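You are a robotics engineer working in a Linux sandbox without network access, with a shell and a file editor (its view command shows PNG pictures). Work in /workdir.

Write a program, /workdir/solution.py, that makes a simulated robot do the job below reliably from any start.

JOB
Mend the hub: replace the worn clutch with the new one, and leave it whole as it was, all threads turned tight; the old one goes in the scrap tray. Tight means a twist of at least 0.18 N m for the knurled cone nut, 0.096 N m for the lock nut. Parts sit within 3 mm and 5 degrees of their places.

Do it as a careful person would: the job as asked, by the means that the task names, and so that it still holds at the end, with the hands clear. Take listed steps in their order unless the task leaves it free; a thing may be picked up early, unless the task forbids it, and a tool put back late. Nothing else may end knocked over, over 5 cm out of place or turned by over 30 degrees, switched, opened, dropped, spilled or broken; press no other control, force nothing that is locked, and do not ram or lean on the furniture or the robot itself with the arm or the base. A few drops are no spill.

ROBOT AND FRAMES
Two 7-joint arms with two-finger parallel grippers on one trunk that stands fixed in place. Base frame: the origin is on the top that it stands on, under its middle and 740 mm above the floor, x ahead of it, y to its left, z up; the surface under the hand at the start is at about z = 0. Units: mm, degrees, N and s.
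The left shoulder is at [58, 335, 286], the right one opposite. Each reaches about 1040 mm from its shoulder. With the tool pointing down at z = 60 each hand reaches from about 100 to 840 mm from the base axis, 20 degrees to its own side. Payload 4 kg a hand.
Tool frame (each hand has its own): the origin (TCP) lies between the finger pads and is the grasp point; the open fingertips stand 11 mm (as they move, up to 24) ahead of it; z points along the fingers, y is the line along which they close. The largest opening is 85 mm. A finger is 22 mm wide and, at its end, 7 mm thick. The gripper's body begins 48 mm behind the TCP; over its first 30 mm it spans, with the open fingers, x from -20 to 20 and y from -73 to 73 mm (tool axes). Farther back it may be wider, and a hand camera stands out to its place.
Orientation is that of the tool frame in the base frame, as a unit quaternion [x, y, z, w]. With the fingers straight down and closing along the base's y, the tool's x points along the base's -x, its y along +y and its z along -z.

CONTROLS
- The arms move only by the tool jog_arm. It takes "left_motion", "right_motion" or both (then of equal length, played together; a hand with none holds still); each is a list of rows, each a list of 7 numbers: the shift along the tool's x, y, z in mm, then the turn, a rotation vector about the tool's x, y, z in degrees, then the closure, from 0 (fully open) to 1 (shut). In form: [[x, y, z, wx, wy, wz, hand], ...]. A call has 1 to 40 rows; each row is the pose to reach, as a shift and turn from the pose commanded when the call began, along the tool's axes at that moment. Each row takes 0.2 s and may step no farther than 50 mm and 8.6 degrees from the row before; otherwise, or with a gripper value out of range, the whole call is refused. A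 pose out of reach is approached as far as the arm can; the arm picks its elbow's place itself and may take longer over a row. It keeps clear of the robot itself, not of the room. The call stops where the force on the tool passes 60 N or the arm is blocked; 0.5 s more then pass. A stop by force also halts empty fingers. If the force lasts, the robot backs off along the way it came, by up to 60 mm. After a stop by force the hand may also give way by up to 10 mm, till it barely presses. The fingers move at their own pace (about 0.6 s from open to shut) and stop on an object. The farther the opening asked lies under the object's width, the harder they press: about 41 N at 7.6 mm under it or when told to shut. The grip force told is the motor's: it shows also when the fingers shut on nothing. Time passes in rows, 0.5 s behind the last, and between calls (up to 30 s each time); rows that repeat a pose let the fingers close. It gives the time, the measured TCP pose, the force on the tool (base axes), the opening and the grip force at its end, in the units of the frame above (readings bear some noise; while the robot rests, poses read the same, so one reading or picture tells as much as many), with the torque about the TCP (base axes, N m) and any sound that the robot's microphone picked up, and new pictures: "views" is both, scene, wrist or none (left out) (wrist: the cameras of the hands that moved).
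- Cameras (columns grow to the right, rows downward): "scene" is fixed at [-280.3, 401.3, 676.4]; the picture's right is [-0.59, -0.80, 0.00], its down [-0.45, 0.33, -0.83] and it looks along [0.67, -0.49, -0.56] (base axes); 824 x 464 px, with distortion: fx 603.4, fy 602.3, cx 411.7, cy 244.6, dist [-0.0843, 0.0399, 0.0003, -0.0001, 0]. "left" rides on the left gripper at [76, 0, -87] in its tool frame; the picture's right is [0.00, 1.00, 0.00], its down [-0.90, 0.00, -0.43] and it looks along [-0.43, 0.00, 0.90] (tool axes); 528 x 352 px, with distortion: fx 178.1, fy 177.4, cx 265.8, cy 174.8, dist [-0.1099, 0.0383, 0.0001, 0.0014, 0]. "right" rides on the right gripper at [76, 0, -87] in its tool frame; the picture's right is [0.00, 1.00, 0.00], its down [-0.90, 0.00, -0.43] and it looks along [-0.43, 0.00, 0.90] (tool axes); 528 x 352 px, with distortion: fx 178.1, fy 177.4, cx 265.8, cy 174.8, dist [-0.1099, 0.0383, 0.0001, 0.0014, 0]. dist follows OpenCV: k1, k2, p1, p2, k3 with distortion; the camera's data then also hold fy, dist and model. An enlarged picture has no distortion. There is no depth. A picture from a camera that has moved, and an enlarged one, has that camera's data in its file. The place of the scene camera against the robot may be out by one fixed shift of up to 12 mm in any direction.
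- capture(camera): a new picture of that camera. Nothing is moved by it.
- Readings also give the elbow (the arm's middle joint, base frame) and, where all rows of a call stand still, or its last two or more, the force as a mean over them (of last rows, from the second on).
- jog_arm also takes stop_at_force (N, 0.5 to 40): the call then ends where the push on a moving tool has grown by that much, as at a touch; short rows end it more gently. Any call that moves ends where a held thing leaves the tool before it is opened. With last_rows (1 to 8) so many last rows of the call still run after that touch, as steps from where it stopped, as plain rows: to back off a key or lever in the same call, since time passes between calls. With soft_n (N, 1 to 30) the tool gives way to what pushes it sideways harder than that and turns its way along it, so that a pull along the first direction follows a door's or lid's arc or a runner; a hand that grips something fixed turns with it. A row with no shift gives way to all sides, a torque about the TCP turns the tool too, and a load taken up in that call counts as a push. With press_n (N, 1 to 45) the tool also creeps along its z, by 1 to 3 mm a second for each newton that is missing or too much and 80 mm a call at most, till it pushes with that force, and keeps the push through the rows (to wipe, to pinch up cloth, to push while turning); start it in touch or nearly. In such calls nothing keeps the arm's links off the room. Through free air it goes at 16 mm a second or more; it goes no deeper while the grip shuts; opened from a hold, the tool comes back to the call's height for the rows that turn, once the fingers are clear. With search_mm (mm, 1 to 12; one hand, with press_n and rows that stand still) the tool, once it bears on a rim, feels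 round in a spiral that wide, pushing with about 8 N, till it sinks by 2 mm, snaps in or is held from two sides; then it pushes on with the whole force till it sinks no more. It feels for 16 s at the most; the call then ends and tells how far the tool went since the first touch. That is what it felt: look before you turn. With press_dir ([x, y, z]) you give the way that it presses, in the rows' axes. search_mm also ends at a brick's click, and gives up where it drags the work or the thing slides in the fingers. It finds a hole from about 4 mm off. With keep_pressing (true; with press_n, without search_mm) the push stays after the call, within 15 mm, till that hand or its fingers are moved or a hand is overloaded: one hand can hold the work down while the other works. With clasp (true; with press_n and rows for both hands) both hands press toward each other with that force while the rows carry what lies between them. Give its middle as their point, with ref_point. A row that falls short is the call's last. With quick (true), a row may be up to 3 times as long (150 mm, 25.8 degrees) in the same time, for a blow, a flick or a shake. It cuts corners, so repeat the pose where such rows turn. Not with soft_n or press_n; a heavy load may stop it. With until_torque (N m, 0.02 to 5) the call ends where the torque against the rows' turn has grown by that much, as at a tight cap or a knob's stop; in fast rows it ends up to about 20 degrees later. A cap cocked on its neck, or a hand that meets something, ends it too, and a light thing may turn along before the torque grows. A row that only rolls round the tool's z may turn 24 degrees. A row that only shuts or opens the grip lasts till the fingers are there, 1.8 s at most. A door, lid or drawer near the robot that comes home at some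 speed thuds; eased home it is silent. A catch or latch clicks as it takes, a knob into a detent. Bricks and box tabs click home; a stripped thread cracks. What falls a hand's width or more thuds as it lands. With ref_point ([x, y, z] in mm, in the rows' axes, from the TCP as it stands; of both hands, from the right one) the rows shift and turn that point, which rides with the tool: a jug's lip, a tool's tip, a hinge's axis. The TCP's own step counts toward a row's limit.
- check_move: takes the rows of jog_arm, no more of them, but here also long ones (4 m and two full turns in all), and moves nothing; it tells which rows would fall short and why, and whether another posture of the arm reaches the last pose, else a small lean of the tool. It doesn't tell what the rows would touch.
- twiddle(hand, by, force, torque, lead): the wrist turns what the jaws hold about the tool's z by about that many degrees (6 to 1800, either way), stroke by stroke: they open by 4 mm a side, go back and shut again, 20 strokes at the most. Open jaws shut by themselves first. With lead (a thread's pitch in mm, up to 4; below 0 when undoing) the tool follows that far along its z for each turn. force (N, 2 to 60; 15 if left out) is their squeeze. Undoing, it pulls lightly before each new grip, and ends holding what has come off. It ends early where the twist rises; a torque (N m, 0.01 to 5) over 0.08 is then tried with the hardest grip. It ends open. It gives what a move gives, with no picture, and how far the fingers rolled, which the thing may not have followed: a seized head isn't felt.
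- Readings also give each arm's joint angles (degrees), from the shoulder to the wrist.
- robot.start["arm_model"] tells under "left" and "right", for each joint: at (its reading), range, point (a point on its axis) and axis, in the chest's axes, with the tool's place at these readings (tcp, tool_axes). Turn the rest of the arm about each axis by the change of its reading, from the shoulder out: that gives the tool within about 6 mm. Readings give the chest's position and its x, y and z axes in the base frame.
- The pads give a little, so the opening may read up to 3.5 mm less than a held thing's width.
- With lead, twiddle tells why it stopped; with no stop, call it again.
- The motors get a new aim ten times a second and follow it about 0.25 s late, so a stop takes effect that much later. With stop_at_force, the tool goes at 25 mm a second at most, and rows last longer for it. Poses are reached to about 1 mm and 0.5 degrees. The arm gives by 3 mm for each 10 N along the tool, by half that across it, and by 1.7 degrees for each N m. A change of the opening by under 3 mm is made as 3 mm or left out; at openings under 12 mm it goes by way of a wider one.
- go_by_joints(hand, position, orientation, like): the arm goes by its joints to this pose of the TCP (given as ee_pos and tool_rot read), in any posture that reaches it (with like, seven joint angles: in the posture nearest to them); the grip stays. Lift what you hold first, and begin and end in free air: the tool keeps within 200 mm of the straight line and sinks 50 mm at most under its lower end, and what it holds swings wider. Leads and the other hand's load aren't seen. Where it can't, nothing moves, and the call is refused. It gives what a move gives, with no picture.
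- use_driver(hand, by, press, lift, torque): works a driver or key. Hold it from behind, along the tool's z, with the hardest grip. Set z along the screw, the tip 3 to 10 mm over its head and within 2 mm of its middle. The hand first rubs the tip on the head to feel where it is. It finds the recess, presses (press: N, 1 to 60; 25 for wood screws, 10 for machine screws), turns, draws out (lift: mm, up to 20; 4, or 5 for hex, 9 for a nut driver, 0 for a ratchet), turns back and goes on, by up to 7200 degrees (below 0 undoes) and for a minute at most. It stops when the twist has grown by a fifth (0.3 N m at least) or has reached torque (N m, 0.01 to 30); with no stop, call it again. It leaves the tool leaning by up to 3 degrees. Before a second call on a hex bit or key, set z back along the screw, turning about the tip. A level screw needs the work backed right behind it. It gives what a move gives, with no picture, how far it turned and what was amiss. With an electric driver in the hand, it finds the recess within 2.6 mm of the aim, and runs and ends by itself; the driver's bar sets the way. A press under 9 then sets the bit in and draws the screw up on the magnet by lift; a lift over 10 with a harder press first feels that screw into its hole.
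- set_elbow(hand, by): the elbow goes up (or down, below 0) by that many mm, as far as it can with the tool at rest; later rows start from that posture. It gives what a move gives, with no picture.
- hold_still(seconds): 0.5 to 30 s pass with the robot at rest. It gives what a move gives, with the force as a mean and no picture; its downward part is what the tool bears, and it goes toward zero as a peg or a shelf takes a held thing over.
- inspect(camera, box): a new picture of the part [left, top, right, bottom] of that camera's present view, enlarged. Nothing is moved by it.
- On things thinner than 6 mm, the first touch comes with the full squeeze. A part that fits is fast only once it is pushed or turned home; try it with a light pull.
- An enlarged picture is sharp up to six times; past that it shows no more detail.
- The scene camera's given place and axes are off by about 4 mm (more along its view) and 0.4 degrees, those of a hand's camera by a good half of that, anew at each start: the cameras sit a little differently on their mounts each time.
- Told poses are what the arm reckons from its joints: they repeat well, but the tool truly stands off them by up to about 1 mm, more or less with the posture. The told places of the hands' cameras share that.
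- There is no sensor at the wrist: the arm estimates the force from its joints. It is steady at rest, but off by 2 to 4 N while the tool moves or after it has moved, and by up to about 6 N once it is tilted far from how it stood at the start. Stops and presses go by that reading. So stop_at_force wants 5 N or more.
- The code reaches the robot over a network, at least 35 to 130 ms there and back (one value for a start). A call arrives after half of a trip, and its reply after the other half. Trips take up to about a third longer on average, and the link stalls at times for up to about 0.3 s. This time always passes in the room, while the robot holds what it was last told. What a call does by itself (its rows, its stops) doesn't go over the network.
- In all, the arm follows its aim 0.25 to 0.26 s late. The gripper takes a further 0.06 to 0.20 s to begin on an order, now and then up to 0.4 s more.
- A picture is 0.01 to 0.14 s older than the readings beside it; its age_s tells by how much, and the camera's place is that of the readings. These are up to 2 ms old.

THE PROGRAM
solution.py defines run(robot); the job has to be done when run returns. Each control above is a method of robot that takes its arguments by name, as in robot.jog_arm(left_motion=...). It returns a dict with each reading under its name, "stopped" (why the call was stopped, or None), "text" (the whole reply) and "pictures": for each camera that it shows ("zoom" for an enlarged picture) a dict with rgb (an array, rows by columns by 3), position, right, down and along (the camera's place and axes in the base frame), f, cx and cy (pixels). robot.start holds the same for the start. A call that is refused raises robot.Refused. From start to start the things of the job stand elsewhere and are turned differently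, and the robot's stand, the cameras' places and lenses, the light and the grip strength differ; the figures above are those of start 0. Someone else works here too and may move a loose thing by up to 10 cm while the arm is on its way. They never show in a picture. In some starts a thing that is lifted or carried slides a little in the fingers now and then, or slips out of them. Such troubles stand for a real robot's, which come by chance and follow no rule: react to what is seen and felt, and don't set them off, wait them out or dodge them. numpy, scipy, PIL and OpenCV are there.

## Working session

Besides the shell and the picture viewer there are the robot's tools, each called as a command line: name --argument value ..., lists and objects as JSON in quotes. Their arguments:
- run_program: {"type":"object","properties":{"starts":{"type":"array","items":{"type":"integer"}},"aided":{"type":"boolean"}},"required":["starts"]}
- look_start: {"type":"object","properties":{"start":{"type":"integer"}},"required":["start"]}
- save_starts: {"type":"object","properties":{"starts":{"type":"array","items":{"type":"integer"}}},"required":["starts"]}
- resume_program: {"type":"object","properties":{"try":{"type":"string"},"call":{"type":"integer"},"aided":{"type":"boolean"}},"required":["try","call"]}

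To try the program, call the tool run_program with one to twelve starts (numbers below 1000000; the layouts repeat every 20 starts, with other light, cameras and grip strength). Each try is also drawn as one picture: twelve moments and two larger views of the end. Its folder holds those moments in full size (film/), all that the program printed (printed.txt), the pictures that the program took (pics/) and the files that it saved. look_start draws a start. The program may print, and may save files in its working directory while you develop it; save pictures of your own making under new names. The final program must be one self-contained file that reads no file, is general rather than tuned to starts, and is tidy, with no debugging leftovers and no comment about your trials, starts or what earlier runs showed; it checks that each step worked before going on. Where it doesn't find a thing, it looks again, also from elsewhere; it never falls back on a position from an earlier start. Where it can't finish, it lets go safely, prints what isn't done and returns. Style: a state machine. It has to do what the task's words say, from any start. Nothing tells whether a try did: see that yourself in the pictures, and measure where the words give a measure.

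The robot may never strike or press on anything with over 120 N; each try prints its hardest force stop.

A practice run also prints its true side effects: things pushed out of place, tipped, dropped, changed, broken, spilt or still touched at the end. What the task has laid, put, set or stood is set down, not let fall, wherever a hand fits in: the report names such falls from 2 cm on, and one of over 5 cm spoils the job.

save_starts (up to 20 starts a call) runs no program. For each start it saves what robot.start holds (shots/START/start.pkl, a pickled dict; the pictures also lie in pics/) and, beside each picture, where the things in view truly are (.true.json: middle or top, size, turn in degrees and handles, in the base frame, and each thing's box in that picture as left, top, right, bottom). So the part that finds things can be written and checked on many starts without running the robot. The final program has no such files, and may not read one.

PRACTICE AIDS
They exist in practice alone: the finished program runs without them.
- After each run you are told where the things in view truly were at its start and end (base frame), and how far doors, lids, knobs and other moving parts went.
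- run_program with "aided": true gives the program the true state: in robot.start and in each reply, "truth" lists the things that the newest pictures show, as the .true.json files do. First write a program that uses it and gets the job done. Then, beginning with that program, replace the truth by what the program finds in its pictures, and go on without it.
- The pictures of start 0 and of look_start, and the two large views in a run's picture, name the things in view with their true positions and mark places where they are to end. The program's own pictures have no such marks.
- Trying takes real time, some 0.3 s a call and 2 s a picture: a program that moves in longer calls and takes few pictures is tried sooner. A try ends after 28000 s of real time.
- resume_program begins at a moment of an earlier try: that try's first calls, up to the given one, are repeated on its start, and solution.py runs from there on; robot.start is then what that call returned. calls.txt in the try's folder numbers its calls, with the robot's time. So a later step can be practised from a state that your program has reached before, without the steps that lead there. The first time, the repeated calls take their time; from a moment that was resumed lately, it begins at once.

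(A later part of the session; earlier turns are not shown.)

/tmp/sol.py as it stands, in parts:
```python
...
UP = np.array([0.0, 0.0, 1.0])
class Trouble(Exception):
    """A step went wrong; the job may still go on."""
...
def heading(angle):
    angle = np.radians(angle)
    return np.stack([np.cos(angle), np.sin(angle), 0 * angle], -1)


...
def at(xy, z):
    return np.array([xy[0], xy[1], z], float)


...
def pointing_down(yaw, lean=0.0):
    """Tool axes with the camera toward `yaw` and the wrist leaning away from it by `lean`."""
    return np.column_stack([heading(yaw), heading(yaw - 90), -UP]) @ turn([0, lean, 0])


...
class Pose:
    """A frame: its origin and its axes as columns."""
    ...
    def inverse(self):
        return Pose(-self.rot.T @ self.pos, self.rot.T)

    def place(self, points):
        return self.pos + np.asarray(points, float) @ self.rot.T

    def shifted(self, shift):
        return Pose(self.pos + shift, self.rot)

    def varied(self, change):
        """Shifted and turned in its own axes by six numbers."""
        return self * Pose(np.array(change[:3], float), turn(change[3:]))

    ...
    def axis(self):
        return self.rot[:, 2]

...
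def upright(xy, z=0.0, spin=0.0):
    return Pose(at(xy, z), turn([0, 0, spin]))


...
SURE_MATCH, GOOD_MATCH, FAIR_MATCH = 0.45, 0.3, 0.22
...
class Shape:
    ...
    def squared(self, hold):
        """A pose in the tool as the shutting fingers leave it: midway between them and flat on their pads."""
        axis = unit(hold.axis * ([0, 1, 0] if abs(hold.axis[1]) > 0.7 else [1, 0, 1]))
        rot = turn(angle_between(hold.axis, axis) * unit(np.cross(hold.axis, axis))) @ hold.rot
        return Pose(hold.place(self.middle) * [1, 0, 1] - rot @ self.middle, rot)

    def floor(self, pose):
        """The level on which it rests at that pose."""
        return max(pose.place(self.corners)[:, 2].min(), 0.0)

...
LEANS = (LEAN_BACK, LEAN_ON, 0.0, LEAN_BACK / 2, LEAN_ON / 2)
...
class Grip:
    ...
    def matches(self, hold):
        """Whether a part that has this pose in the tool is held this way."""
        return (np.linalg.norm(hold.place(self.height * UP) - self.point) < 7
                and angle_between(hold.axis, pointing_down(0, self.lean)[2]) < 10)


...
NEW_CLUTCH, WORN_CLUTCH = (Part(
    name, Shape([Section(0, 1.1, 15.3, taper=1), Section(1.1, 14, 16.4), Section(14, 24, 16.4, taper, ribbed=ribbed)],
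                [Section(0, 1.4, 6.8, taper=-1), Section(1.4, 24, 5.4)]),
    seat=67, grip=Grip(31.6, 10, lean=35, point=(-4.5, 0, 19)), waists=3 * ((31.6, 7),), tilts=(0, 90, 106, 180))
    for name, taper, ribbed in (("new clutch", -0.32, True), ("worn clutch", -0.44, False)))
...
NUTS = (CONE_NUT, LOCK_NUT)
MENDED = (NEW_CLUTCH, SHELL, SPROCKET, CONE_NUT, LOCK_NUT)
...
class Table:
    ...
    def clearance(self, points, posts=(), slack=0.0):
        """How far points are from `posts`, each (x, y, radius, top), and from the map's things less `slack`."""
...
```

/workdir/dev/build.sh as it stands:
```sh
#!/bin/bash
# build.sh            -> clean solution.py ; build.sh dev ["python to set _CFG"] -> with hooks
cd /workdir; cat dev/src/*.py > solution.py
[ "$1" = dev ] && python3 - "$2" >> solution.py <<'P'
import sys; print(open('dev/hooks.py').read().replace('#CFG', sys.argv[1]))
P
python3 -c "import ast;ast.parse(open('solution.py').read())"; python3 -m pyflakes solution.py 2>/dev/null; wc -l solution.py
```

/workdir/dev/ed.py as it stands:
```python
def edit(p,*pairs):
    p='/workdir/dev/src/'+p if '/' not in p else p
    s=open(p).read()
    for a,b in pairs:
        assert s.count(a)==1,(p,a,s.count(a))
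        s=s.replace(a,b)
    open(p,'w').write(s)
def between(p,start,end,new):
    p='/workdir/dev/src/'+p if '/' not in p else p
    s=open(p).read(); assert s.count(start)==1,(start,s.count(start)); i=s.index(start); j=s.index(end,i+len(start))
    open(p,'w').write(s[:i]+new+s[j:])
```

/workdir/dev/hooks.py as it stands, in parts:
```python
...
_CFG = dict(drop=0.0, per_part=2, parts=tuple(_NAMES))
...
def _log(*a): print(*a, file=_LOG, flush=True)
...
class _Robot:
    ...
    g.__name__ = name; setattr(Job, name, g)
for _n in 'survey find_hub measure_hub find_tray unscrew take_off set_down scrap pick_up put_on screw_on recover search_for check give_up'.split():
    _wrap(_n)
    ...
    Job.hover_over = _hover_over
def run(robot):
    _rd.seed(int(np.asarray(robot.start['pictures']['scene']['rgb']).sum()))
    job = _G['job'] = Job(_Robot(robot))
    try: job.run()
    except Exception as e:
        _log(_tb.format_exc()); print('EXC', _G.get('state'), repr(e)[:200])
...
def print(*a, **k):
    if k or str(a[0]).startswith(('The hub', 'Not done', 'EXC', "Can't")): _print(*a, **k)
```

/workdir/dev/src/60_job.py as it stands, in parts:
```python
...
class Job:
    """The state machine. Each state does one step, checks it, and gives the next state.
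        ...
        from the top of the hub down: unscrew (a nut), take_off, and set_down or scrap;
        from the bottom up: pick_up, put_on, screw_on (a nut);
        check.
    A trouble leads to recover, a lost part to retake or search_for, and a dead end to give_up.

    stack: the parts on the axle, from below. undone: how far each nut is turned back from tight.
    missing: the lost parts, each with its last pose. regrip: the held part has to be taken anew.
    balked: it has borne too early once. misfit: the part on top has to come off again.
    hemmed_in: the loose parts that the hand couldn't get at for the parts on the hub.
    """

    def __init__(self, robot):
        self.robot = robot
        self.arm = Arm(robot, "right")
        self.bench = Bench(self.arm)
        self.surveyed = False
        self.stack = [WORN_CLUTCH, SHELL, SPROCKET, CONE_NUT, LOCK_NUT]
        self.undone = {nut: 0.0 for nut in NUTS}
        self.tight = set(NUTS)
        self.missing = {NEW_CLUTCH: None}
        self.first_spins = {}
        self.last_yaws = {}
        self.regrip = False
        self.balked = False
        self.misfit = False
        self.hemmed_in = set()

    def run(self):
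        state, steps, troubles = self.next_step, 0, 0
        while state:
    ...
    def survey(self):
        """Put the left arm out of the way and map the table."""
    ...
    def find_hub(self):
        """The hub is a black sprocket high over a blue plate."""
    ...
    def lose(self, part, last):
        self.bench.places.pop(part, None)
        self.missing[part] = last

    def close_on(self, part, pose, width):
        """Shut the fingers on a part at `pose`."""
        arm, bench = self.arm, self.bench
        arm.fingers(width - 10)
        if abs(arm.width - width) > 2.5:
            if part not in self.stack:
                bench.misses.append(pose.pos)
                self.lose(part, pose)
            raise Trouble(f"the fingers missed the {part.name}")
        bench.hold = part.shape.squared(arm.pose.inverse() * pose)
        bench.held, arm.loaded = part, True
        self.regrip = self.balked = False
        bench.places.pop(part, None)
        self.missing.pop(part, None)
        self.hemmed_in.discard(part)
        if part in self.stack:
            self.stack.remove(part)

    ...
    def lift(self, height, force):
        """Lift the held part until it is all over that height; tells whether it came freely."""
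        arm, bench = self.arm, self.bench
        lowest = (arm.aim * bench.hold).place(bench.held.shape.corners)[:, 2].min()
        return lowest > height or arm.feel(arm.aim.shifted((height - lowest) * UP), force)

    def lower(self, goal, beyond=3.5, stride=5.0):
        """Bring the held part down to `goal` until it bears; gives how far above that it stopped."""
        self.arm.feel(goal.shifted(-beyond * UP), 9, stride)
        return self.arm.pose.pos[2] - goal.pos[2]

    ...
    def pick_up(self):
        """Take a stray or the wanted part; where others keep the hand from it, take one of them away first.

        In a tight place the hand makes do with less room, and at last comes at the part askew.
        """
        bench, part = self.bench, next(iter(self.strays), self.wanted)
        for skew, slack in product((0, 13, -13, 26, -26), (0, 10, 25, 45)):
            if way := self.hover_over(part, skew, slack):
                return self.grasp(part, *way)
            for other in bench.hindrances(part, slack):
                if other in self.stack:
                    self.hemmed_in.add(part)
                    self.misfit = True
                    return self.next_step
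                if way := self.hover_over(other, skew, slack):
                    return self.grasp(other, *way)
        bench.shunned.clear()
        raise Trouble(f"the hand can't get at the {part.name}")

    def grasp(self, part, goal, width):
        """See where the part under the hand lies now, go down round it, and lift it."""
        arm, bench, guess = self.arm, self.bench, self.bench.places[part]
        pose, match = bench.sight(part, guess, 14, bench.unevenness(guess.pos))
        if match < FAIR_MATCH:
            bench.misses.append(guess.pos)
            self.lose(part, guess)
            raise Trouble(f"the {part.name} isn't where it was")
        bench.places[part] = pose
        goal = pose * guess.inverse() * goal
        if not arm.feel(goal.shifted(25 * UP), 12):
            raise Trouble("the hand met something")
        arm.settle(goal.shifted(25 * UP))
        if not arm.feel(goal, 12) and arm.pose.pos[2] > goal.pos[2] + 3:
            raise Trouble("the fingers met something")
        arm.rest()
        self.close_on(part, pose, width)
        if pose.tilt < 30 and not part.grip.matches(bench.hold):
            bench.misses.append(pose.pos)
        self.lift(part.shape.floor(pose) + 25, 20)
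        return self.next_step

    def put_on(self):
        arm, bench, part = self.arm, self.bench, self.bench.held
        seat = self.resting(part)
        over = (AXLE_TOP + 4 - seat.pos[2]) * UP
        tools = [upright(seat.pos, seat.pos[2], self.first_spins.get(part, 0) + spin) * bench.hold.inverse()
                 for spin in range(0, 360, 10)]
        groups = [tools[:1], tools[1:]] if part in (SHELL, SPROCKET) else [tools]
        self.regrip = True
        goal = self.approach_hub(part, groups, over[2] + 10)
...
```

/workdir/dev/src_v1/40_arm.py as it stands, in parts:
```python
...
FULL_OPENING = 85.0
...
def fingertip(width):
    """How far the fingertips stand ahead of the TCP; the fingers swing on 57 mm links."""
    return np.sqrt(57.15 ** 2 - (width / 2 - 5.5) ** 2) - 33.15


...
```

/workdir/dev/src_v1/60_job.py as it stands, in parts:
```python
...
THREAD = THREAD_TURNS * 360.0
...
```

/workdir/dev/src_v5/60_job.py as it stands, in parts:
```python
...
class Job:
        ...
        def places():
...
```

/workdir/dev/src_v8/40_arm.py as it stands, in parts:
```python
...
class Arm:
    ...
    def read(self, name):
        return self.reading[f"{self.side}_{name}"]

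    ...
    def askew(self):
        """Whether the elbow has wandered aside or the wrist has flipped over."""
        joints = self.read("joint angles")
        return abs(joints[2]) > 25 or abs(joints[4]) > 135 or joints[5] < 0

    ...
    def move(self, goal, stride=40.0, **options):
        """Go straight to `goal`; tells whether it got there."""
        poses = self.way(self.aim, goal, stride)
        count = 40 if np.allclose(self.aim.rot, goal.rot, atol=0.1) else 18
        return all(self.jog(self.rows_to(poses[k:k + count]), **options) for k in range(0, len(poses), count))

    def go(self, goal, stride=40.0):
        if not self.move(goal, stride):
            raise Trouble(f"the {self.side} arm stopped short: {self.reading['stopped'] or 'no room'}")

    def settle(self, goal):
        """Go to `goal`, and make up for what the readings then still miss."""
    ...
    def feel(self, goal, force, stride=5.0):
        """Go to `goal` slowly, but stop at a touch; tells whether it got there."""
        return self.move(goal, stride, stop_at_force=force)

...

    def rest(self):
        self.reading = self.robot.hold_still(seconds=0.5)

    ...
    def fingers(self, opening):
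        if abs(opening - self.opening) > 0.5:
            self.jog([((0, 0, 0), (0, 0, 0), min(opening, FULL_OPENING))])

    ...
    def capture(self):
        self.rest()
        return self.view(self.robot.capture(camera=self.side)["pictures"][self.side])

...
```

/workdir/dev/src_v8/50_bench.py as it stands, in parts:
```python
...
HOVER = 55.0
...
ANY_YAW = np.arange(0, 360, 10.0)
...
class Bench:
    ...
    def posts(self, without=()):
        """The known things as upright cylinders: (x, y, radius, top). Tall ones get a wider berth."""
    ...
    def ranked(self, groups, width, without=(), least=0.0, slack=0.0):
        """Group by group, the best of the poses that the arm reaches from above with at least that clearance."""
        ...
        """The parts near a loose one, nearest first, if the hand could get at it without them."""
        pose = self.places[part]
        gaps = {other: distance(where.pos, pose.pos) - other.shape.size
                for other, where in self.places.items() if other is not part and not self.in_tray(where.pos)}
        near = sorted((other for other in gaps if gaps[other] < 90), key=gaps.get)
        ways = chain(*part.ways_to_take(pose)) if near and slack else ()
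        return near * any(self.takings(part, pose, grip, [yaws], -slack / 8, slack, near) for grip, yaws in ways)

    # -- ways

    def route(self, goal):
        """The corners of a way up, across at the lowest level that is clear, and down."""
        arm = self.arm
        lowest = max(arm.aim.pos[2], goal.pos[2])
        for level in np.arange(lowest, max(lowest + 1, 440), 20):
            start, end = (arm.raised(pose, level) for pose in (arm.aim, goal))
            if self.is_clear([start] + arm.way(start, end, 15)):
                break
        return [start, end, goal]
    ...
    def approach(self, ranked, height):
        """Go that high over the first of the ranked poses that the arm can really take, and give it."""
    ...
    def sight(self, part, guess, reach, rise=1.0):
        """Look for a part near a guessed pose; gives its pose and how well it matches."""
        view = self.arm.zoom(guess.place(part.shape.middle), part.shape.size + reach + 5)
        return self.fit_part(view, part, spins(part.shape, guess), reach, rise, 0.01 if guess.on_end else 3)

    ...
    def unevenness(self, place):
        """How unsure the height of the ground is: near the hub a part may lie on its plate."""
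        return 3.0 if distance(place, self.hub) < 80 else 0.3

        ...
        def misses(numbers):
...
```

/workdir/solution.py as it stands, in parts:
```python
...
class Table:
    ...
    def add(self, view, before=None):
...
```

```bash
cd /workdir && for s in 3 7 11; do awk '/INJECT skew/{print; on=1} on && /jog1 .*g=[1-9][0-9]/{print substr($0,1,100); on=0}' runs/039_start$s/log.txt; done; f=runs/039_start3/log.txt; n=$(grep -n "INJECT skew shell 13" $f | cut -d: -f1); sed -n "$n,$((n+110))p" $f | grep -E "^STATE|INJECT|LOST|held m=|APPROACH|jog1 " | cut -c1-200
```

```text
  INJECT skew shell 13 90
  #417 jog1 t=771 p=[425.5 -85.6  44.4] yaw=11 ln=0.5 F=[3 0 0] w=43.2 g=40 tz=-0.12 q3567=[19, -20,
  INJECT skew shell -26 90
  #447 jog1 t=818 p=[372.1 -12.1  44.2] yaw=54 ln=0.4 F=[3 1 0] w=43.2 g=39 tz=-0.25 q3567=[9, -10, 
  INJECT skew shell -26 90
  #476 jog1 t=860 p=[370.6 -11.7  43.8] yaw=53 ln=0.3 F=[ 2 -1  1] w=43.2 g=40 tz=-0.24 q3567=[4, -4
  INJECT skew shell -26 90
  #505 jog1 t=902 p=[370.8 -11.   44.4] yaw=54 ln=0.3 F=[2 1 1] w=43.2 g=39 tz=-0.15 q3567=[-1, 1, 3
  INJECT skew shell 26 90
  #535 jog1 t=948 p=[373.  -19.5  41.3] yaw=-75 ln=-31.9 F=[4 0 0] w=43.2 g=39 tz=-0.07 q3567=[2, -6
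  INJECT skew sprocket 26 36
  INJECT skew sprocket 26 36
  #719 jog1 t=1325 p=[ 479.2 -212.6   45.8] yaw=-29 ln=35.5 F=[1 0 0] w=33.6 g=44 tz=-0.29 q3567=[46
  INJECT skew worn clutch 13 106
  #273 jog1 t=518 p=[354.3 -45.2  33.3] yaw=105 ln=0.1 F=[0 0 5] w=24.0 g=40 tz=-0.06 q3567=[-33, 39
  INJECT skew sprocket -26 36
  #365 jog1 t=637 p=[210.1 150.9  30.8] yaw=142 ln=1.3 F=[0 0 4] w=72.1 g=25 tz=0.02 q3567=[-24, 24,
  INJECT skew sprocket -26 36
  #392 jog1 t=692 p=[210.9 150.7  30.7] yaw=-38 ln=-0.9 F=[-1  0  3] w=71.6 g=28 tz=-0.01 q3567=[35,
  INJECT skew sprocket 13 36
  #418 jog1 t=745 p=[210.9 151.5  29.6] yaw=2 ln=-0.6 F=[-1  0  1] w=74.0 g=43 tz=0.01 q3567=[9, -11
  INJECT skew shell 13 90
  #394 jog1 t=730 p=[279.4 272.8  44.3] yaw=160 ln=-0.0 F=[-2 -2  4] w=43.9 g=33 tz=0.08 q3567=[-31,
  INJECT skew shell 26 90
  #450 jog1 t=830 p=[308.1 246.1  44.2] yaw=126 ln=-0.2 F=[0 1 1] w=43.2 g=32 tz=0.08 q3567=[-28, 28
  INJECT skew shell -26 90
  #479 jog1 t=872 p=[257.6 228.4  44.2] yaw=75 ln=45.4 F=[ 1 -1  2] w=43.2 g=32 tz=-0.15 q3567=[5, 1
  INJECT skew sprocket 26 36
  #596 jog1 t=1067 p=[266.3  76.9  45.5] yaw=84 ln=-31.0 F=[-2  0  4] w=34.8 g=31 tz=0.04 q3567=[-13
  INJECT skew cone nut -26 47
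  INJECT skew cone nut 26 47
  #645 jog1 t=1130 p=[326.4  74.9  28.1] yaw=140 ln=-32.0 F=[-1  2  2] w=24.8 g=31 tz=0.01 q3567=[-1
  INJECT skew cone nut 13 90
  #751 jog1 t=1276 p=[ 354.6 -188.8   28.5] yaw=-17 ln=-0.4 F=[-2 -1  1] w=27.6 g=34 tz=-0.06 q3567=
  INJECT skew cone nut 13 90
  #779 jog1 t=1307 p=[ 353.2 -188.7   28.2] yaw=165 ln=-1.7 F=[-2  0  1] w=27.6 g=34 tz=-0.04 q3567=
  INJECT skew cone nut 26 90
  #806 jog1 t=1337 p=[ 358.6 -189.3   27.3] yaw=-0 ln=-16.1 F=[ 2 -2  1] w=28.3 g=34 tz=-0.11 q3567=
  INJECT skew cone nut 26 90
  #897 jog1 t=1503 p=[ 359.9 -190.1   28. ] yaw=179 ln=21.1 F=[ 1 -2  2] w=28.3 g=34 tz=-0.20 q3567=
  INJECT skew cone nut 26 90
  #1069 jog1 t=1831 p=[ 364.9 -191.3   26.2] yaw=178 ln=46.3 F=[ 3 -2  2] w=28.3 g=34 tz=-0.30 q3567
  INJECT skew shell 13 90
  #405 jog1 t=755 p=[216.5  96.6 205.2] yaw=150 ln=37.9 F=[ 3  1 -1] w=61.6 g=0 tz=-0.05 q3567=[-21, -30, 62, 116] ez=640 
   APPROACH n=1 got=0
  #413 jog1 t=766 p=[425.1 -85.9  68.6] yaw=11 ln=0.2 F=[1 0 0] w=61.6 g=0 tz=0.03 q3567=[20, -19, 39, -5] ez=622 
  #417 jog1 t=771 p=[425.5 -85.6  44.4] yaw=11 ln=0.5 F=[3 0 0] w=43.2 g=40 tz=-0.12 q3567=[19, -20, 35, -5] ez=610 
STATE set_down #418 t=773 stack=1 held=shell
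   APPROACH n=18 got=0
   #424 SEE shell held m=0.49 [369.9 -19.7  59. ] tilt=89 az=-100 err=[-0.1 -0.7 -2. ] ttilt=89 tyaw=-9.0 seen-hold=[0.  0.3 1.7] pitch=-0.9 true-hold=[ 0.8  0.3 -0.3]
  #426 jog1 t=785 p=[370.6 -13.7  44.6] yaw=80 ln=0.0 F=[3 1 0] w=78.8 g=0 tz=-0.09 q3567=[6, -7, 35, 41] ez=613 
STATE search_for #427 t=786 stack=1 held=None
  LOST shell near [376.4  16.2  30.4] truth ([370.0, -18.0, 29.0], 90, -10.0)
   APPROACH n=24 got=0
STATE pick_up #435 t=792 stack=1 held=None
  INJECT skew shell -26 90
  #436 jog1 t=806 p=[359.9 -75.2 204. ] yaw=80 ln=11.9 F=[ 2  2 -1] w=61.6 g=0 tz=-0.22 q3567=[6, -14, 46, 56] ez=696 
   APPROACH n=1 got=0
  #443 jog1 t=813 p=[371.4 -11.9  68.6] yaw=55 ln=0.3 F=[ 2  0 -1] w=61.6 g=0 tz=-0.06 q3567=[8, -8, 38, 16] ez=625 
  #447 jog1 t=818 p=[372.1 -12.1  44.2] yaw=54 ln=0.4 F=[3 1 0] w=43.2 g=39 tz=-0.25 q3567=[9, -10, 35, 18] ez=612 
STATE set_down #448 t=820 stack=1 held=shell
  #450 jog1 t=821 p=[371.  -11.7  75.2] yaw=54 ln=0.5 F=[ 3  1 -4] w=43.2 g=39 tz=-0.41 q3567=[9, -9, 39, 17] ez=628 
   APPROACH n=18 got=0
   #453 SEE shell held m=0.52 [369.7 -21.4  59. ] tilt=89 az=-100 err=[ 0.7 -1.4 -1. ] ttilt=90 tyaw=-11.0 seen-hold=[-1.7  0.5  1.6] pitch=-0.7 true-hold=[-0.4 -0.4  0.6]
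  #455 jog1 t=827 p=[370.8 -12.9  43.1] yaw=80 ln=0.2 F=[ 3  0 -1] w=78.8 g=0 tz=0.01 q3567=[2, -2, 34, 36] ez=612 
STATE search_for #456 t=828 stack=1 held=None
  LOST shell near [376.4  16.2  30.4] truth ([370.0, -18.0, 29.0], 90, -11.0)
   APPROACH n=24 got=0
STATE pick_up #464 t=834 stack=1 held=None
  INJECT skew shell -26 90
  #465 jog1 t=847 p=[360.1 -75.2 203.9] yaw=80 ln=11.9 F=[ 2  2 -1] w=61.6 g=0 tz=-0.18 q3567=[0, -12, 45, 54] ez=696 
   APPROACH n=1 got=0
  #472 jog1 t=854 p=[370.6 -11.8  68.5] yaw=53 ln=0.4 F=[ 2  0 -2] w=61.6 g=0 tz=0.01 q3567=[4, -4, 38, 12] ez=625 
  #476 jog1 t=860 p=[370.6 -11.7  43.8] yaw=53 ln=0.3 F=[ 2 -1  1] w=43.2 g=40 tz=-0.24 q3567=[4, -4, 34, 12] ez=613 
STATE set_down #477 t=861 stack=1 held=shell
  #479 jog1 t=863 p=[371.3 -11.6  74.6] yaw=53 ln=0.5 F=[ 3  0 -5] w=43.2 g=38 tz=-0.17 q3567=[4, -4, 39, 12] ez=628 
   APPROACH n=18 got=0
   #482 SEE shell held m=0.53 [370.5 -21.2  58.8] tilt=89 az=-100 err=[ 0.5 -1.2 -1.2] ttilt=90 tyaw=-11.0 seen-hold=[-1.5  0.6  1.5] pitch=-0.9 true-hold=[-0.4 -0.   0.3]
  #484 jog1 t=869 p=[370.5 -13.1  42.7] yaw=80 ln=-0.2 F=[2 0 0] w=78.4 g=0 tz=0.02 q3567=[-2, 3, 35, 32] ez=611 
STATE search_for #485 t=870 stack=1 held=None
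  LOST shell near [376.4  16.2  30.4] truth ([369.0, -18.0, 29.0], 90, -10.0)
   APPROACH n=24 got=0
STATE pick_up #493 t=876 stack=1 held=None
  INJECT skew shell -26 90
  #494 jog1 t=890 p=[359.9 -75.4 203.8] yaw=80 ln=12.0 F=[2 0 0] w=61.6 g=0 tz=-0.25 q3567=[-7, -10, 45, 52] ez=696 
```

```bash
cd /workdir && grep CAL runs/039_start7/log.txt; sed -n 1,3p runs/039_start7/calls.txt | cut -c1-200; grep -nE "^ *(45[3-9]|46[0-9]|47[0-9])\b" runs/039_start7/calls.txt | cut -c1-120 | head -30; cat > /tmp/e.py <<'EOF'
import sys; sys.path.insert(0,'/workdir/dev')
from ed import *
edit('50_bench.py',('''    # -- ways

''','''    def way_out(self, part):
        """The level direction in which a loose part has the most room to slide."""
        ways = heading(ANY_YAW)
        paths = self.places[part].place(part.shape.middle) + ways[:, None] * np.arange(15, 91, 15)[:, None]
        return ways[self.table.clearance(paths, self.posts([part])).clip(max=40).sum(axis=1).argmax()]

    # -- ways

'''))
edit('60_job.py',('''        arm.fingers(width - 10)
        if abs(arm.width - width) > 2.5:
''','''        arm.fingers(width - 10)
        hold = arm.pose.inverse() * pose
        slant = abs(hold.axis[1]) * np.hypot(hold.axis[0], hold.axis[2])
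        if abs(arm.width - width) > 2.5 + 15 * slant:
'''),
('''part.shape.squared(arm.pose.inverse() * pose)''','''part.shape.squared(hold)'''),
('''        self.regrip = self.balked = False
        bench.places.pop(part, None)
''','''        self.regrip = self.balked = False
        self.attempts = 0
        bench.places.pop(part, None)
'''),
('''        self.hemmed_in = set()

''','''        self.hemmed_in = set()
        self.attempts = 0

'''),
('''    hemmed_in: the loose parts that the hand couldn't get at for the parts on the hub.
''','''    hemmed_in: the loose parts that the hand couldn't get at for the parts on the hub.
    attempts: how often the hand has set out to pick something up since it last got hold of a part.
'''),
('''        for skew, slack in product((0, 13''','''        self.attempts += 1
        if self.attempts % 4 == 0:
            return self.drag(part)
        for skew, slack in product((0, 13'''),
('''        In a tight place the hand makes do with less room, and at last comes at the part askew.
''','''        In a tight place the hand makes do with less room, comes at the part askew, or at last drags it out.
'''))
between('60_job.py','''    def grasp(self, part, goal, width):''','''    def put_on(self):''','''    def close_in(self, part, goal):
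        """See where the part under the hand lies now, and come down near it; gives the goal, moved along."""
        arm, bench, guess = self.arm, self.bench, self.bench.places[part]
        pose, match = bench.sight(part, guess, 14, bench.unevenness(guess.pos))
        if match < FAIR_MATCH:
            bench.misses.append(guess.pos)
            self.lose(part, guess)
            raise Trouble(f"the {part.name} isn't where it was")
        bench.places[part] = pose
        goal = pose * guess.inverse() * goal
        if not arm.feel(goal.shifted(25 * UP), 12):
            raise Trouble("the hand met something")
        arm.settle(goal.shifted(25 * UP))
        return goal

    def grasp(self, part, goal, width):
        """Go down round the part under the hand, and lift it."""
        arm, bench = self.arm, self.bench
        goal, pose = self.close_in(part, goal), bench.places[part]
        if not arm.feel(goal, 12) and arm.pose.pos[2] > goal.pos[2] + 3:
            raise Trouble("the fingers met something")
        arm.rest()
        self.close_on(part, pose, width)
        if pose.tilt < 30 and not part.grip.matches(bench.hold):
            bench.misses.append(pose.pos)
        self.lift(part.shape.floor(pose) + 25, 20)
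        return self.next_step

    def drag(self, part):
        """Bear on a part with the shut fingertips, and draw it toward the open table."""
        arm, bench, pose = self.arm, self.bench, self.bench.places[part]
        way = bench.way_out(part)
        top = at(pose.place(part.shape.middle) + 4 * way, pose.place(part.shape.corners)[:, 2].max())
        rots = [[pointing_down(yaw, lean) for yaw in ANY_YAW] for lean in sorted(LEANS, key=abs)]
        tools = [[Pose(top - fingertip(0) * rot[:, 2], rot) for rot in group] for group in rots]
        arm.fingers(0)
        goal = bench.approach(bench.ranked(tools, 0, [part], slack=30), HOVER)
        if goal is None:
            raise Trouble(f"the fingertips can't get at the {part.name}")
        goal = self.close_in(part, goal)
        if abs(self.lower(goal, beyond=8)) > 7:
            raise Trouble(f"the fingertips don't bear on the {part.name}")
        self.lose(part, bench.places[part].shifted(60 * way))
        arm.wipe(60 * way)
        arm.go(arm.aim.shifted(HOVER * UP))
        bench.shunned.clear()
        return self.next_step

''')
edit('40_arm.py',('''    def rest(self):
''','''    def wipe(self, shift):
        """Bear down lightly and slide along."""
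        self.move(self.aim.shifted(shift), 4, press_n=8, press_dir=(-self.aim.rot[2]).tolist(), stop_at_force=25)

    def rest(self):
'''))
edit('60_job.py',('''"""Bring the held part down to `goal` until it bears; gives how far above that it stopped."""''','''"""Bring the hand down to `goal` until it or its load bears; gives how far above that it stopped."""'''))
edit('/workdir/dev/hooks.py',('''pick_up put_on screw_on''','''pick_up drag put_on screw_on'''),
('''    job = _G['job'] = Job(_Robot(robot))
''','''    job = _G['job'] = Job(_Robot(robot)) if not _CFG.get('resume') else _resumed(robot)
'''),
('''def run(robot):
    _rd.seed(int(np.asarray(robot.start['pictures']['scene']['rgb']).sum()))
''','''def _resumed(robot):
    c = _CFG['resume']; w = _Robot(robot); r = robot.capture(camera='right'); l = robot.capture(camera='left')
    w.start = {**robot.hold_still(seconds=0.5), 'pictures': {**r['pictures'], **l['pictures']}, 'truth': [], 'chest position': [0, 0, 286.],
               'arm_model': {s: {'point': [[58, y, 0], [0, 0, 0]]} for s, y in (('left', 335), ('right', -335))}}
    job = _G['job'] = Job(w); N = {p.name: p for p in (*MENDED, WORN_CLUTCH)}
    job.stack = [N[n] for n in c['stack']]; job.tight = set(); job.undone = {n: THREAD + 200 for n in NUTS}
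    job.missing = {N[n]: upright(p) for n, p in c['missing'].items()}
    job.arm.go(Pose(at(job.arm.aim.pos, 300), job.arm.aim.rot))
    job.survey(); job.find_hub()
    job.arm.mount = upright((0, 0)).varied(c['mount']); job.bench.hub = at(c['hub'], 0)
    job.bench.places = {p: upright(c['hub'], p.seat) for p in job.stack}
    return job
def run(robot):
    if not _CFG.get('resume'): _rd.seed(int(np.asarray(robot.start['pictures']['scene']['rgb']).sum()))
'''))
EOF
python3 /tmp/e.py
```

```text
   CAL True [450.4  89.5   0. ] (array([ 0.1, -0.2,  0.7]), array([ 2. , -2.4, -0.9]))
1 1.3 s jog_arm
2 5.3 s go_by_joints
3 6.2 s jog_arm
453:453 788.7 s jog_arm
454:454 789.7 s jog_arm
455:455 790.7 s hold_still
456:456 790.8 s inspect
457:457 792.4 s jog_arm
458:458 793.7 s jog_arm
459:459 797.8 s go_by_joints
460:460 797.8 s check_move
461:461 799.3 s jog_arm
462:462 801.1 s jog_arm
463:463 802.1 s hold_still
464:464 802.2 s inspect
465:465 804.0 s jog_arm
466:466 804.8 s jog_arm
467:467 805.8 s hold_still
468:468 807.2 s jog_arm
469:469 807.2 s capture
470:470 807.3 s capture
471:471 808.4 s hold_still
472:472 810.7 s jog_arm
473:473 811.2 s check_move
474:474 812.3 s jog_arm
475:475 813.5 s jog_arm
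476:476 814.5 s hold_still
477:477 814.6 s inspect
478:478 816.4 s jog_arm
479:479 817.1 s jog_arm
```

```bash
cd /workdir && dev/build.sh dev "_CFG.update(resume=dict(stack=['new clutch','shell','sprocket'], missing={'cone nut':(362,92),'lock nut':(270,10),'worn clutch':(95,-129)}, mount=[0.1,-0.2,0.7,0.2,-0.24,-0.09], hub=(450.4,89.5)))" && python3 -m pyflakes solution.py | head
```

```text
2075 solution.py
python3.13: No module named pyflakes
```

resume_program --try "039_start7" --call 456 --aided true

```text
start 7: the program ran to its end; ended at 1221 s after 251 calls; force stops 0; side effects: none; picture: runs/040_start7/film.png
truly, at the start (base frame, mm): clutch middle [425.0, 210.0, 12.0], turned -174.0 degrees; hub shell middle [450.0, 90.0, 74.0], turned -180.0 degrees; sprocket driver middle [450.0, 90.0, 112.0], turned -180.0 degrees; knurled cone nut middle [450.0, 90.0, 134.0], turned -180.0 degrees; lock nut middle [450.0, 90.0, 145.0], turned -180.0 degrees; scrap tray top [100.0, -127.0, 4.0], turned 172.0 degrees; hub leaflet middle [533.0, -178.0, 133.0], turned 173.0 degrees
truly, at the end (base frame, mm): hub shell middle [451.0, 90.0, 74.0], turned 180.0 degrees; sprocket driver middle [451.0, 90.0, 112.0], turned 99.0 degrees; knurled cone nut middle [450.0, 90.0, 134.0], turned 33.0 degrees; lock nut middle [450.0, 90.0, 145.0], turned 70.0 degrees; worn clutch middle [95.0, -129.0, 20.0], turned 40.0 degrees; scrap tray top [100.0, -127.0, 4.0], turned 172.0 degrees; scrap tray middle [100.0, -127.0, 14.0], turned 172.0 degrees
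The hub is mended and the worn clutch is in the scrap tray.
```

```bash
cd /workdir && f=runs/040_start7/log.txt; grep -E "^STATE|TROUBLE" $f | cut -c1-100 | head -40;  n=$(grep -n "STATE drag" $f | head -1| cut -d: -f1); sed -n "$n,$((n+22))p" $f | cut -c1-330; cat dev/build.sh
```

```text
STATE survey #1 t=793 stack=3 held=None
STATE find_hub #16 t=814 stack=3 held=None
STATE find_tray #21 t=824 stack=3 held=None
STATE search_for #27 t=832 stack=3 held=None
STATE search_for #35 t=838 stack=3 held=None
STATE search_for #43 t=850 stack=3 held=None
STATE pick_up #52 t=860 stack=3 held=None
TROUBLE pick_up the fingers met something
STATE recover #66 t=882 stack=3 held=None
STATE pick_up #68 t=885 stack=3 held=None
TROUBLE pick_up the fingers met something
STATE recover #79 t=894 stack=3 held=None
STATE pick_up #81 t=898 stack=3 held=None
TROUBLE pick_up the fingers met something
STATE recover #94 t=914 stack=3 held=None
STATE pick_up #96 t=917 stack=3 held=None
STATE drag #96 t=917 stack=3 held=None
STATE search_for #109 t=945 stack=3 held=None
STATE pick_up #117 t=951 stack=3 held=None
TROUBLE pick_up the right arm stopped short: no room
STATE recover #122 t=954 stack=3 held=None
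STATE pick_up #124 t=957 stack=3 held=None
STATE put_on #136 t=970 stack=3 held=cone nut
STATE screw_on #149 t=985 stack=4 held=None
STATE pick_up #179 t=1080 stack=4 held=None
STATE put_on #193 t=1097 stack=4 held=lock nut
STATE screw_on #206 t=1111 stack=5 held=None
STATE check #233 t=1202 stack=5 held=None
STATE drag #96 t=917 stack=3 held=None
  #97 jog1 t=918 p=[354.3  98.1 210.4] yaw=-40 ln=45.1 F=[ 0 -1  0] w=0.0 g=36 tz=-0.32 q3567=[30, 21, 80, -115] ez=562 
  #98 jog6 t=920 p=[353.6  98.5 320.5] yaw=-40 ln=0.0 F=[0 1 0] w=0.0 g=35 tz=-0.10 q3567=[18, -9, 86, -89] ez=651 
  #99 go_0 t=931 p=[359.8  95.3 319.7] yaw=170 ln=0.0 F=[ 0 -1  0] w=0.0 g=36 tz=-0.06 q3567=[0, 0, 86, 115] ez=652 
  #101 jog6 t=933 p=[359.6  94.1  89.8] yaw=170 ln=0.0 F=[0 0 1] w=0.0 g=36 tz=0.08 q3567=[0, 0, 50, 116] ez=601 
   APPROACH n=20 got=0
   #103 SEE cone nut table m=0.50 [361.7  91.6   6.1] tilt=0 az=0 err=[-0.3 -0.4  0.1] ttilt=0 tyaw=58.0 
   #103 SEE cone nut table m=0.47 [361.6  91.6   6. ] tilt=0 az=0 err=[-0.4 -0.4  0. ] ttilt=0 tyaw=58.0 
  #104 jog7 t=936 p=[359.4  94.9  60.8] yaw=170 ln=0.0 F=[1 0 1] w=0.0 g=35 tz=0.16 q3567=[0, 0, 46, 115] ez=588 
  #105 jog1 t=937 p=[359.4  94.8  60.8] yaw=170 ln=0.0 F=[1 0 1] w=0.0 g=35 tz=0.16 q3567=[0, 0, 46, 115] ez=588 
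  #107 jog7 t=940 p=[359.1  95.7  36.1] yaw=170 ln=0.0 F=[-1  2  3] w=0.0 g=35 tz=-0.01 q3567=[0, 0, 43, 115] ez=575 stopped in row 7 : TOUCH 
  #108 jog15 t=944 p=[322.  141.4  35.9] yaw=170 ln=-0.1 F=[ 0 -2  8] w=0.0 g=34 tz=0.09 q3567=[0, 1, 45, 109] ez=566 
  #109 jog2 t=945 p=[321.2 140.8  86.3] yaw=170 ln=0.0 F=[0 1 0] w=0.0 g=36 tz=0.01 q3567=[-1, 1, 52, 108] ez=590 
STATE search_for #109 t=945 stack=3 held=None
  LOST cone nut near [323.1 137.5   0. ] truth ([324.0, 137.0, 6.0], 0, 57.0)
  #114 jog2 t=948 p=[321.2 141.1 137.9] yaw=170 ln=0.0 F=[2 0 0] w=0.0 g=35 tz=-0.11 q3567=[-1, 1, 59, 109] ez=609 
  #115 jog8 t=950 p=[350.2  88.1 137.6] yaw=120 ln=11.9 F=[-1  2  0] w=0.0 g=36 tz=0.01 q3567=[5, -19, 50, 84] ez=633 
   APPROACH n=24 got=0
   #117 SEE cone nut table m=0.68 [324.  136.6   6. ] tilt=0 az=-0 err=[-0.  -0.4  0. ] ttilt=0 tyaw=57.0 
   #117 SEE cone nut table m=0.68 [324.  136.6   6. ] tilt=0 az=-0 err=[-0.  -0.4  0. ] ttilt=0 tyaw=57.0 
   #117 SEE cone nut table m=0.10 [333.6 128.9  12.5] tilt=90 az=180 err=[ 9.6 -8.1  6.5] ttilt=0 tyaw=57.0 
   #117 SEE cone nut table m=0.19 [318.5 132.2  12.5] tilt=90 az=36 err=[-5.5 -4.8  6.5] ttilt=0 tyaw=57.0 
   #117 SEE cone nut table m=0.12 [318.4 133.2  12.5] tilt=90 az=24 err=[-5.6 -3.8  6.5] ttilt=0 tyaw=57.0 
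#!/bin/bash
# build.sh            -> clean solution.py ; build.sh dev ["python to set _CFG"] -> with hooks
cd /workdir; cat dev/src/*.py > solution.py
[ "$1" = dev ] && python3 - "$2" >> solution.py <<'P'
import sys; print(open('dev/hooks.py').read().replace('#CFG', sys.argv[1]))
P
python3 -c "import ast;ast.parse(open('solution.py').read())"; python3 -m pyflakes solution.py 2>/dev/null; wc -l solution.py
```

```bash
cd /workdir && f=runs/040_start7/log.txt; n=$(grep -n "STATE pick_up #117" $f | head -1| cut -d: -f1); sed -n "$n,$((n+16))p" $f | cut -c1-330; grep -h -B1 "stopped short" runs/03[1-8]*/log.txt | cut -c1-300 | head -30
```

```text
STATE pick_up #117 t=951 stack=3 held=None
  #118 jog1 t=953 p=[350.   88.3 137.4] yaw=120 ln=11.9 F=[-1  2  0] w=42.3 g=0 tz=0.02 q3567=[5, -19, 50, 84] ez=633 
  #120 jog2 t=954 p=[322.9 136.2 137. ] yaw=120 ln=-0.1 F=[ 0 -1  1] w=42.3 g=0 tz=-0.06 q3567=[11, -8, 59, 66] ez=609 
TROUBLE pick_up the right arm stopped short: no room
  TRUTH lock nut [270.  10.   5.] 0; cone nut [324. 137.   6.] 0; sprocket [451.  90. 112.] 0; shell [451.  90.  74.] 0; worn clutch [  95. -129.   20.] 90
STATE recover #122 t=954 stack=3 held=None
  #124 jog4 t=957 p=[323.  136.  210.4] yaw=120 ln=0.1 F=[ 0 -1  0] w=42.3 g=0 tz=-0.20 q3567=[13, -8, 70, 66] ez=629 
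STATE pick_up #124 t=957 stack=3 held=None
  #126 jog3 t=958 p=[324.1 136.6 210.6] yaw=140 ln=0.1 F=[0 0 0] w=42.3 g=0 tz=0.04 q3567=[7, -4, 70, 83] ez=630 
  #127 jog3 t=959 p=[324.  136.3  80.7] yaw=140 ln=0.1 F=[1 2 2] w=42.3 g=0 tz=0.06 q3567=[6, -6, 51, 84] ez=588 
   APPROACH n=23 got=0
   #129 SEE cone nut table m=0.50 [324.4 136.7   6. ] tilt=0 az=-0 err=[ 0.4 -0.3  0. ] ttilt=0 tyaw=57.0 
   #129 SEE cone nut table m=0.49 [324.4 136.7   6. ] tilt=0 az=-0 err=[ 0.4 -0.3 -0. ] ttilt=0 tyaw=57.0 
  #130 jog7 t=962 p=[324.4 136.8  51.1] yaw=140 ln=0.1 F=[ 0 -1  2] w=42.3 g=0 tz=0.08 q3567=[7, -7, 48, 85] ez=574 
  #131 jog1 t=963 p=[324.1 136.9  51.3] yaw=140 ln=0.1 F=[ 0 -1  2] w=42.3 g=0 tz=0.09 q3567=[7, -7, 48, 85] ez=574 
  #133 jog6 t=966 p=[324.4 137.1  25.7] yaw=140 ln=0.1 F=[1 0 3] w=42.3 g=0 tz=0.10 q3567=[6, -7, 44, 85] ez=561 
  #135 jog1 t=968 p=[324.5 137.3  26.2] yaw=140 ln=0.1 F=[2 0 2] w=25.7 g=43 tz=0.09 q3567=[6, -7, 44, 85] ez=561 
  #193 jog5 t=401 p=[ 101.3 -131.1  158.7] yaw=219 ln=10.7 F=[1 1 0] w=32.3 g=42 tz=-0.12 q3567=[94, 20, 50, 122] ez=671 stops so far: 1 | stopped in row 5 : the arm was blocked; the commanded pose is now the measured one
TROUBLE scrap the right arm stopped short: stopped in row 5 (right hand): the arm was blocked; the commanded pose is now the measured one
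--
  #397 jog15 t=808 p=[ 250.  -138.   163.3] yaw=56 ln=20.4 F=[ 1 -1  1] w=53.1 g=0 tz=0.19 q3567=[-99, 47, 24, -35] ez=684 
TROUBLE pick_up the right arm stopped short: no room
--
  #388 jog6 t=678 p=[266.7 -23.1 127.7] yaw=-49 ln=-34.2 F=[ 2 -1  2] w=42.4 g=0 tz=0.11 q3567=[1, -45, 51, -42] ez=652 stops so far: 1, the hardest at 69 N | stopped in row 6 : the force on the tool passed its limit at 69 N (the readings are from after the stop); the commanded pose is now the measu
TROUBLE pick_up the right arm stopped short: stopped in row 6 (right hand): the force on the tool passed its limit at 69 N (the readings are from after the stop); the commanded pose is now the measured one
--
  #498 jog4 t=984 p=[216.2  93.5 234.3] yaw=130 ln=34.8 F=[ 1 -1  0] w=32.7 g=42 tz=0.11 q3567=[94, 27, 48, 45] ez=565 
TROUBLE put_on the right arm stopped short: no room
--
  #208 jog6 t=420 p=[298.6  70.1  82.7] yaw=-89 ln=33.5 F=[0 0 0] w=50.0 g=0 tz=-0.22 q3567=[24, -4, 87, -148] ez=502 
TROUBLE pick_up the right arm stopped short: no room
```

```bash
cd /workdir && cat > /tmp/e.py <<'EOF'
import sys; sys.path.insert(0,'/workdir/dev')
from ed import *
between('40_arm.py','''    def wipe(self, shift):''','''    def rest(self):''','''    def wipe(self, shift, rise):
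        """Bear down lightly, slide along and come away. Pressing moves the aim, so that is read anew."""
        self.move(self.aim.shifted(shift), 4, press_n=8, press_dir=(-self.aim.rot[2]).tolist(), stop_at_force=25)
        self.move(self.aim.shifted(rise * UP))
        self.rest()
        self.aim = self.pose

''')
edit('60_job.py',('''        arm.wipe(60 * way)
        arm.go(arm.aim.shifted(HOVER * UP))
''','''        arm.wipe(60 * way, HOVER)
        arm.fingers(FULL_OPENING)
'''))
between('50_bench.py','''    def way_out(self, part):''','''    # -- ways''','''    def way_out(self, part):
        """The level direction in which a loose part has the most room to slide, and stays in easy reach."""
        ways = heading(ANY_YAW)
        paths = self.places[part].place(part.shape.middle) + ways[:, None] * np.arange(15, 91, 15)[:, None]
        room = self.table.clearance(paths, self.posts([part])).clip(max=40).mean(axis=1)
        reach = np.linalg.norm(paths[:, -1, :2] - self.arm.shoulder[:2], axis=1)
        return ways[np.argmax(room - np.abs(reach - 450) / 40)]

''')
edit('/workdir/dev/hooks.py',('''def _resumed(robot):''','''if _CFG.get('drag'):
    _pu = Job.pick_up; _G['dragged'] = set()
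    def _pick_up(s):
        part = next(iter(s.strays), s.wanted); key = (part, round(s.bench.places[part].tilt / 45))
        if key not in _G['dragged']: _G['dragged'].add(key); s.attempts = 3; _log('  INJECT drag', part.name, s.bench.places[part].place(part.shape.middle), key[1] * 45)
        return _pu(s)
    _pick_up.__name__ = 'pick_up'; Job.pick_up = _pick_up
def _resumed(robot):'''))
EOF
python3 /tmp/e.py
cat > dev/lint.py <<'EOF'
import ast,sys,re,symtable,builtins
src=open('/workdir/solution.py').read(); tree=ast.parse(src)
top=symtable.symtable(src,'s','exec'); G={s.get_name() for s in top.get_symbols() if s.is_assigned() or s.is_imported() or s.is_namespace()}
def walk(t):
    for s in t.get_symbols():
        n=s.get_name()
        if s.is_global() and s.is_referenced() and n not in G and not hasattr(builtins,n): print('undefined',n,t.get_name())
    for c in t.get_children(): walk(c)
walk(top)
for f in ast.walk(tree):
    if isinstance(f,ast.FunctionDef):
        st={n.id for n in ast.walk(f) if isinstance(n,ast.Name) and isinstance(n.ctx,ast.Store)}|{a.arg for a in f.args.args}
        ld={n.id for n in ast.walk(f) if isinstance(n,ast.Name) and isinstance(n.ctx,ast.Load)}
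        for n in st-ld-{'_','self'}: print('unused local',n,f.name)
names=G|{f.name for f in ast.walk(tree) if isinstance(f,ast.FunctionDef)}|{n.attr for n in ast.walk(tree) if isinstance(n,ast.Attribute) and isinstance(n.ctx,ast.Store)}
for n in sorted(names):
    if not n.startswith('__') and len(re.findall(r'\b'+n+r'\b',src))<2: print('unused',n)
for i,l in enumerate(src.split('\n'),1):
    if len(l)>120 or l!=l.rstrip(): print('line',i,len(l))
print('lint done',src.count('\n'),'lines')
EOF
dev/build.sh && python3 dev/lint.py
dev/build.sh dev "_CFG.update(drag=1, drop=0.25, per_part=1, parts=('new clutch','shell','sprocket'))"
```

```text
1894 solution.py
lint done 1894 lines
2087 solution.py
```

run_program --starts '[9,14]' --aided true

```text
start 9: the program ran to its end; ended at 1391 s after 769 calls; force stops 0; side effects: none; picture: runs/041_start9/film.png
truly, at the start (base frame, mm): clutch middle [223.0, -26.0, 12.0], turned 132.0 degrees; hub shell middle [210.0, 100.0, 74.0], turned -90.0 degrees; sprocket driver middle [210.0, 100.0, 112.0], turned -90.0 degrees; knurled cone nut middle [210.0, 100.0, 134.0], turned -90.0 degrees; lock nut middle [210.0, 100.0, 145.0], turned -90.0 degrees; scrap tray top [258.0, -286.0, 4.0], turned -81.0 degrees; hub leaflet middle [464.0, 97.0, 133.0], turned -108.0 degrees; scrap tray middle [258.0, -286.0, 14.0], turned -81.0 degrees
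truly, at the end (base frame, mm): clutch middle [210.0, 101.0, 79.0], turned -58.0 degrees; hub shell middle [211.0, 100.0, 74.0], turned 7.0 degrees; sprocket driver middle [210.0, 101.0, 112.0], turned 169.0 degrees; knurled cone nut middle [210.0, 100.0, 134.0], turned -123.0 degrees; lock nut middle [210.0, 100.0, 145.0], turned 160.0 degrees; worn clutch middle [261.0, -281.0, 16.0], turned 19.0 degrees; scrap tray top [258.0, -286.0, 4.0], turned -81.0 degrees; scrap tray middle [258.0, -286.0, 14.0], turned -81.0 degrees; pump valve middle [300.0, -575.0, 36.0], turned -90.0 degrees; shampoo button middle [236.0, -560.0, 18.0], turned -90.0 degrees; pump valve middle [300.0, -630.0, 36.0], turned -90.0 degrees; pump holder middle [300.0, -630.0, 22.0], turned 0.0 degrees; body wash button middle [236.0, -640.0, 18.0], turned -90.0 degrees; locking bar middle [186.0, -640.0, 9.0], turned -90.0 degrees
The hub is mended and the worn clutch is in the scrap tray.

start 14: the program ran to its end; ended at 1251 s after 698 calls; force stops 0; side effects: none; picture: runs/041_start14/film.png
truly, at the start (base frame, mm): clutch middle [203.0, -168.0, 12.0], turned 0.0 degrees; hub shell middle [210.0, 50.0, 74.0], turned -90.0 degrees; sprocket driver middle [210.0, 50.0, 112.0], turned -90.0 degrees; knurled cone nut middle [210.0, 50.0, 134.0], turned -90.0 degrees; lock nut middle [210.0, 50.0, 145.0], turned -90.0 degrees; scrap tray top [450.0, -242.0, 4.0], turned -80.0 degrees; hub leaflet middle [430.0, 201.0, 133.0], turned -91.0 degrees; scrap tray middle [450.0, -242.0, 14.0], turned -80.0 degrees
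truly, at the end (base frame, mm): clutch middle [210.0, 51.0, 79.0], turned -45.0 degrees; hub shell middle [210.0, 50.0, 74.0], turned -85.0 degrees; sprocket driver middle [210.0, 51.0, 112.0], turned -90.0 degrees; knurled cone nut middle [210.0, 50.0, 134.0], turned -168.0 degrees; lock nut middle [210.0, 50.0, 145.0], turned -120.0 degrees; worn clutch middle [451.0, -244.0, 16.0], turned -142.0 degrees; scrap tray top [450.0, -242.0, 4.0], turned -80.0 degrees; scrap tray middle [450.0, -242.0, 14.0], turned -80.0 degrees
The hub is mended and the worn clutch is in the scrap tray.
```

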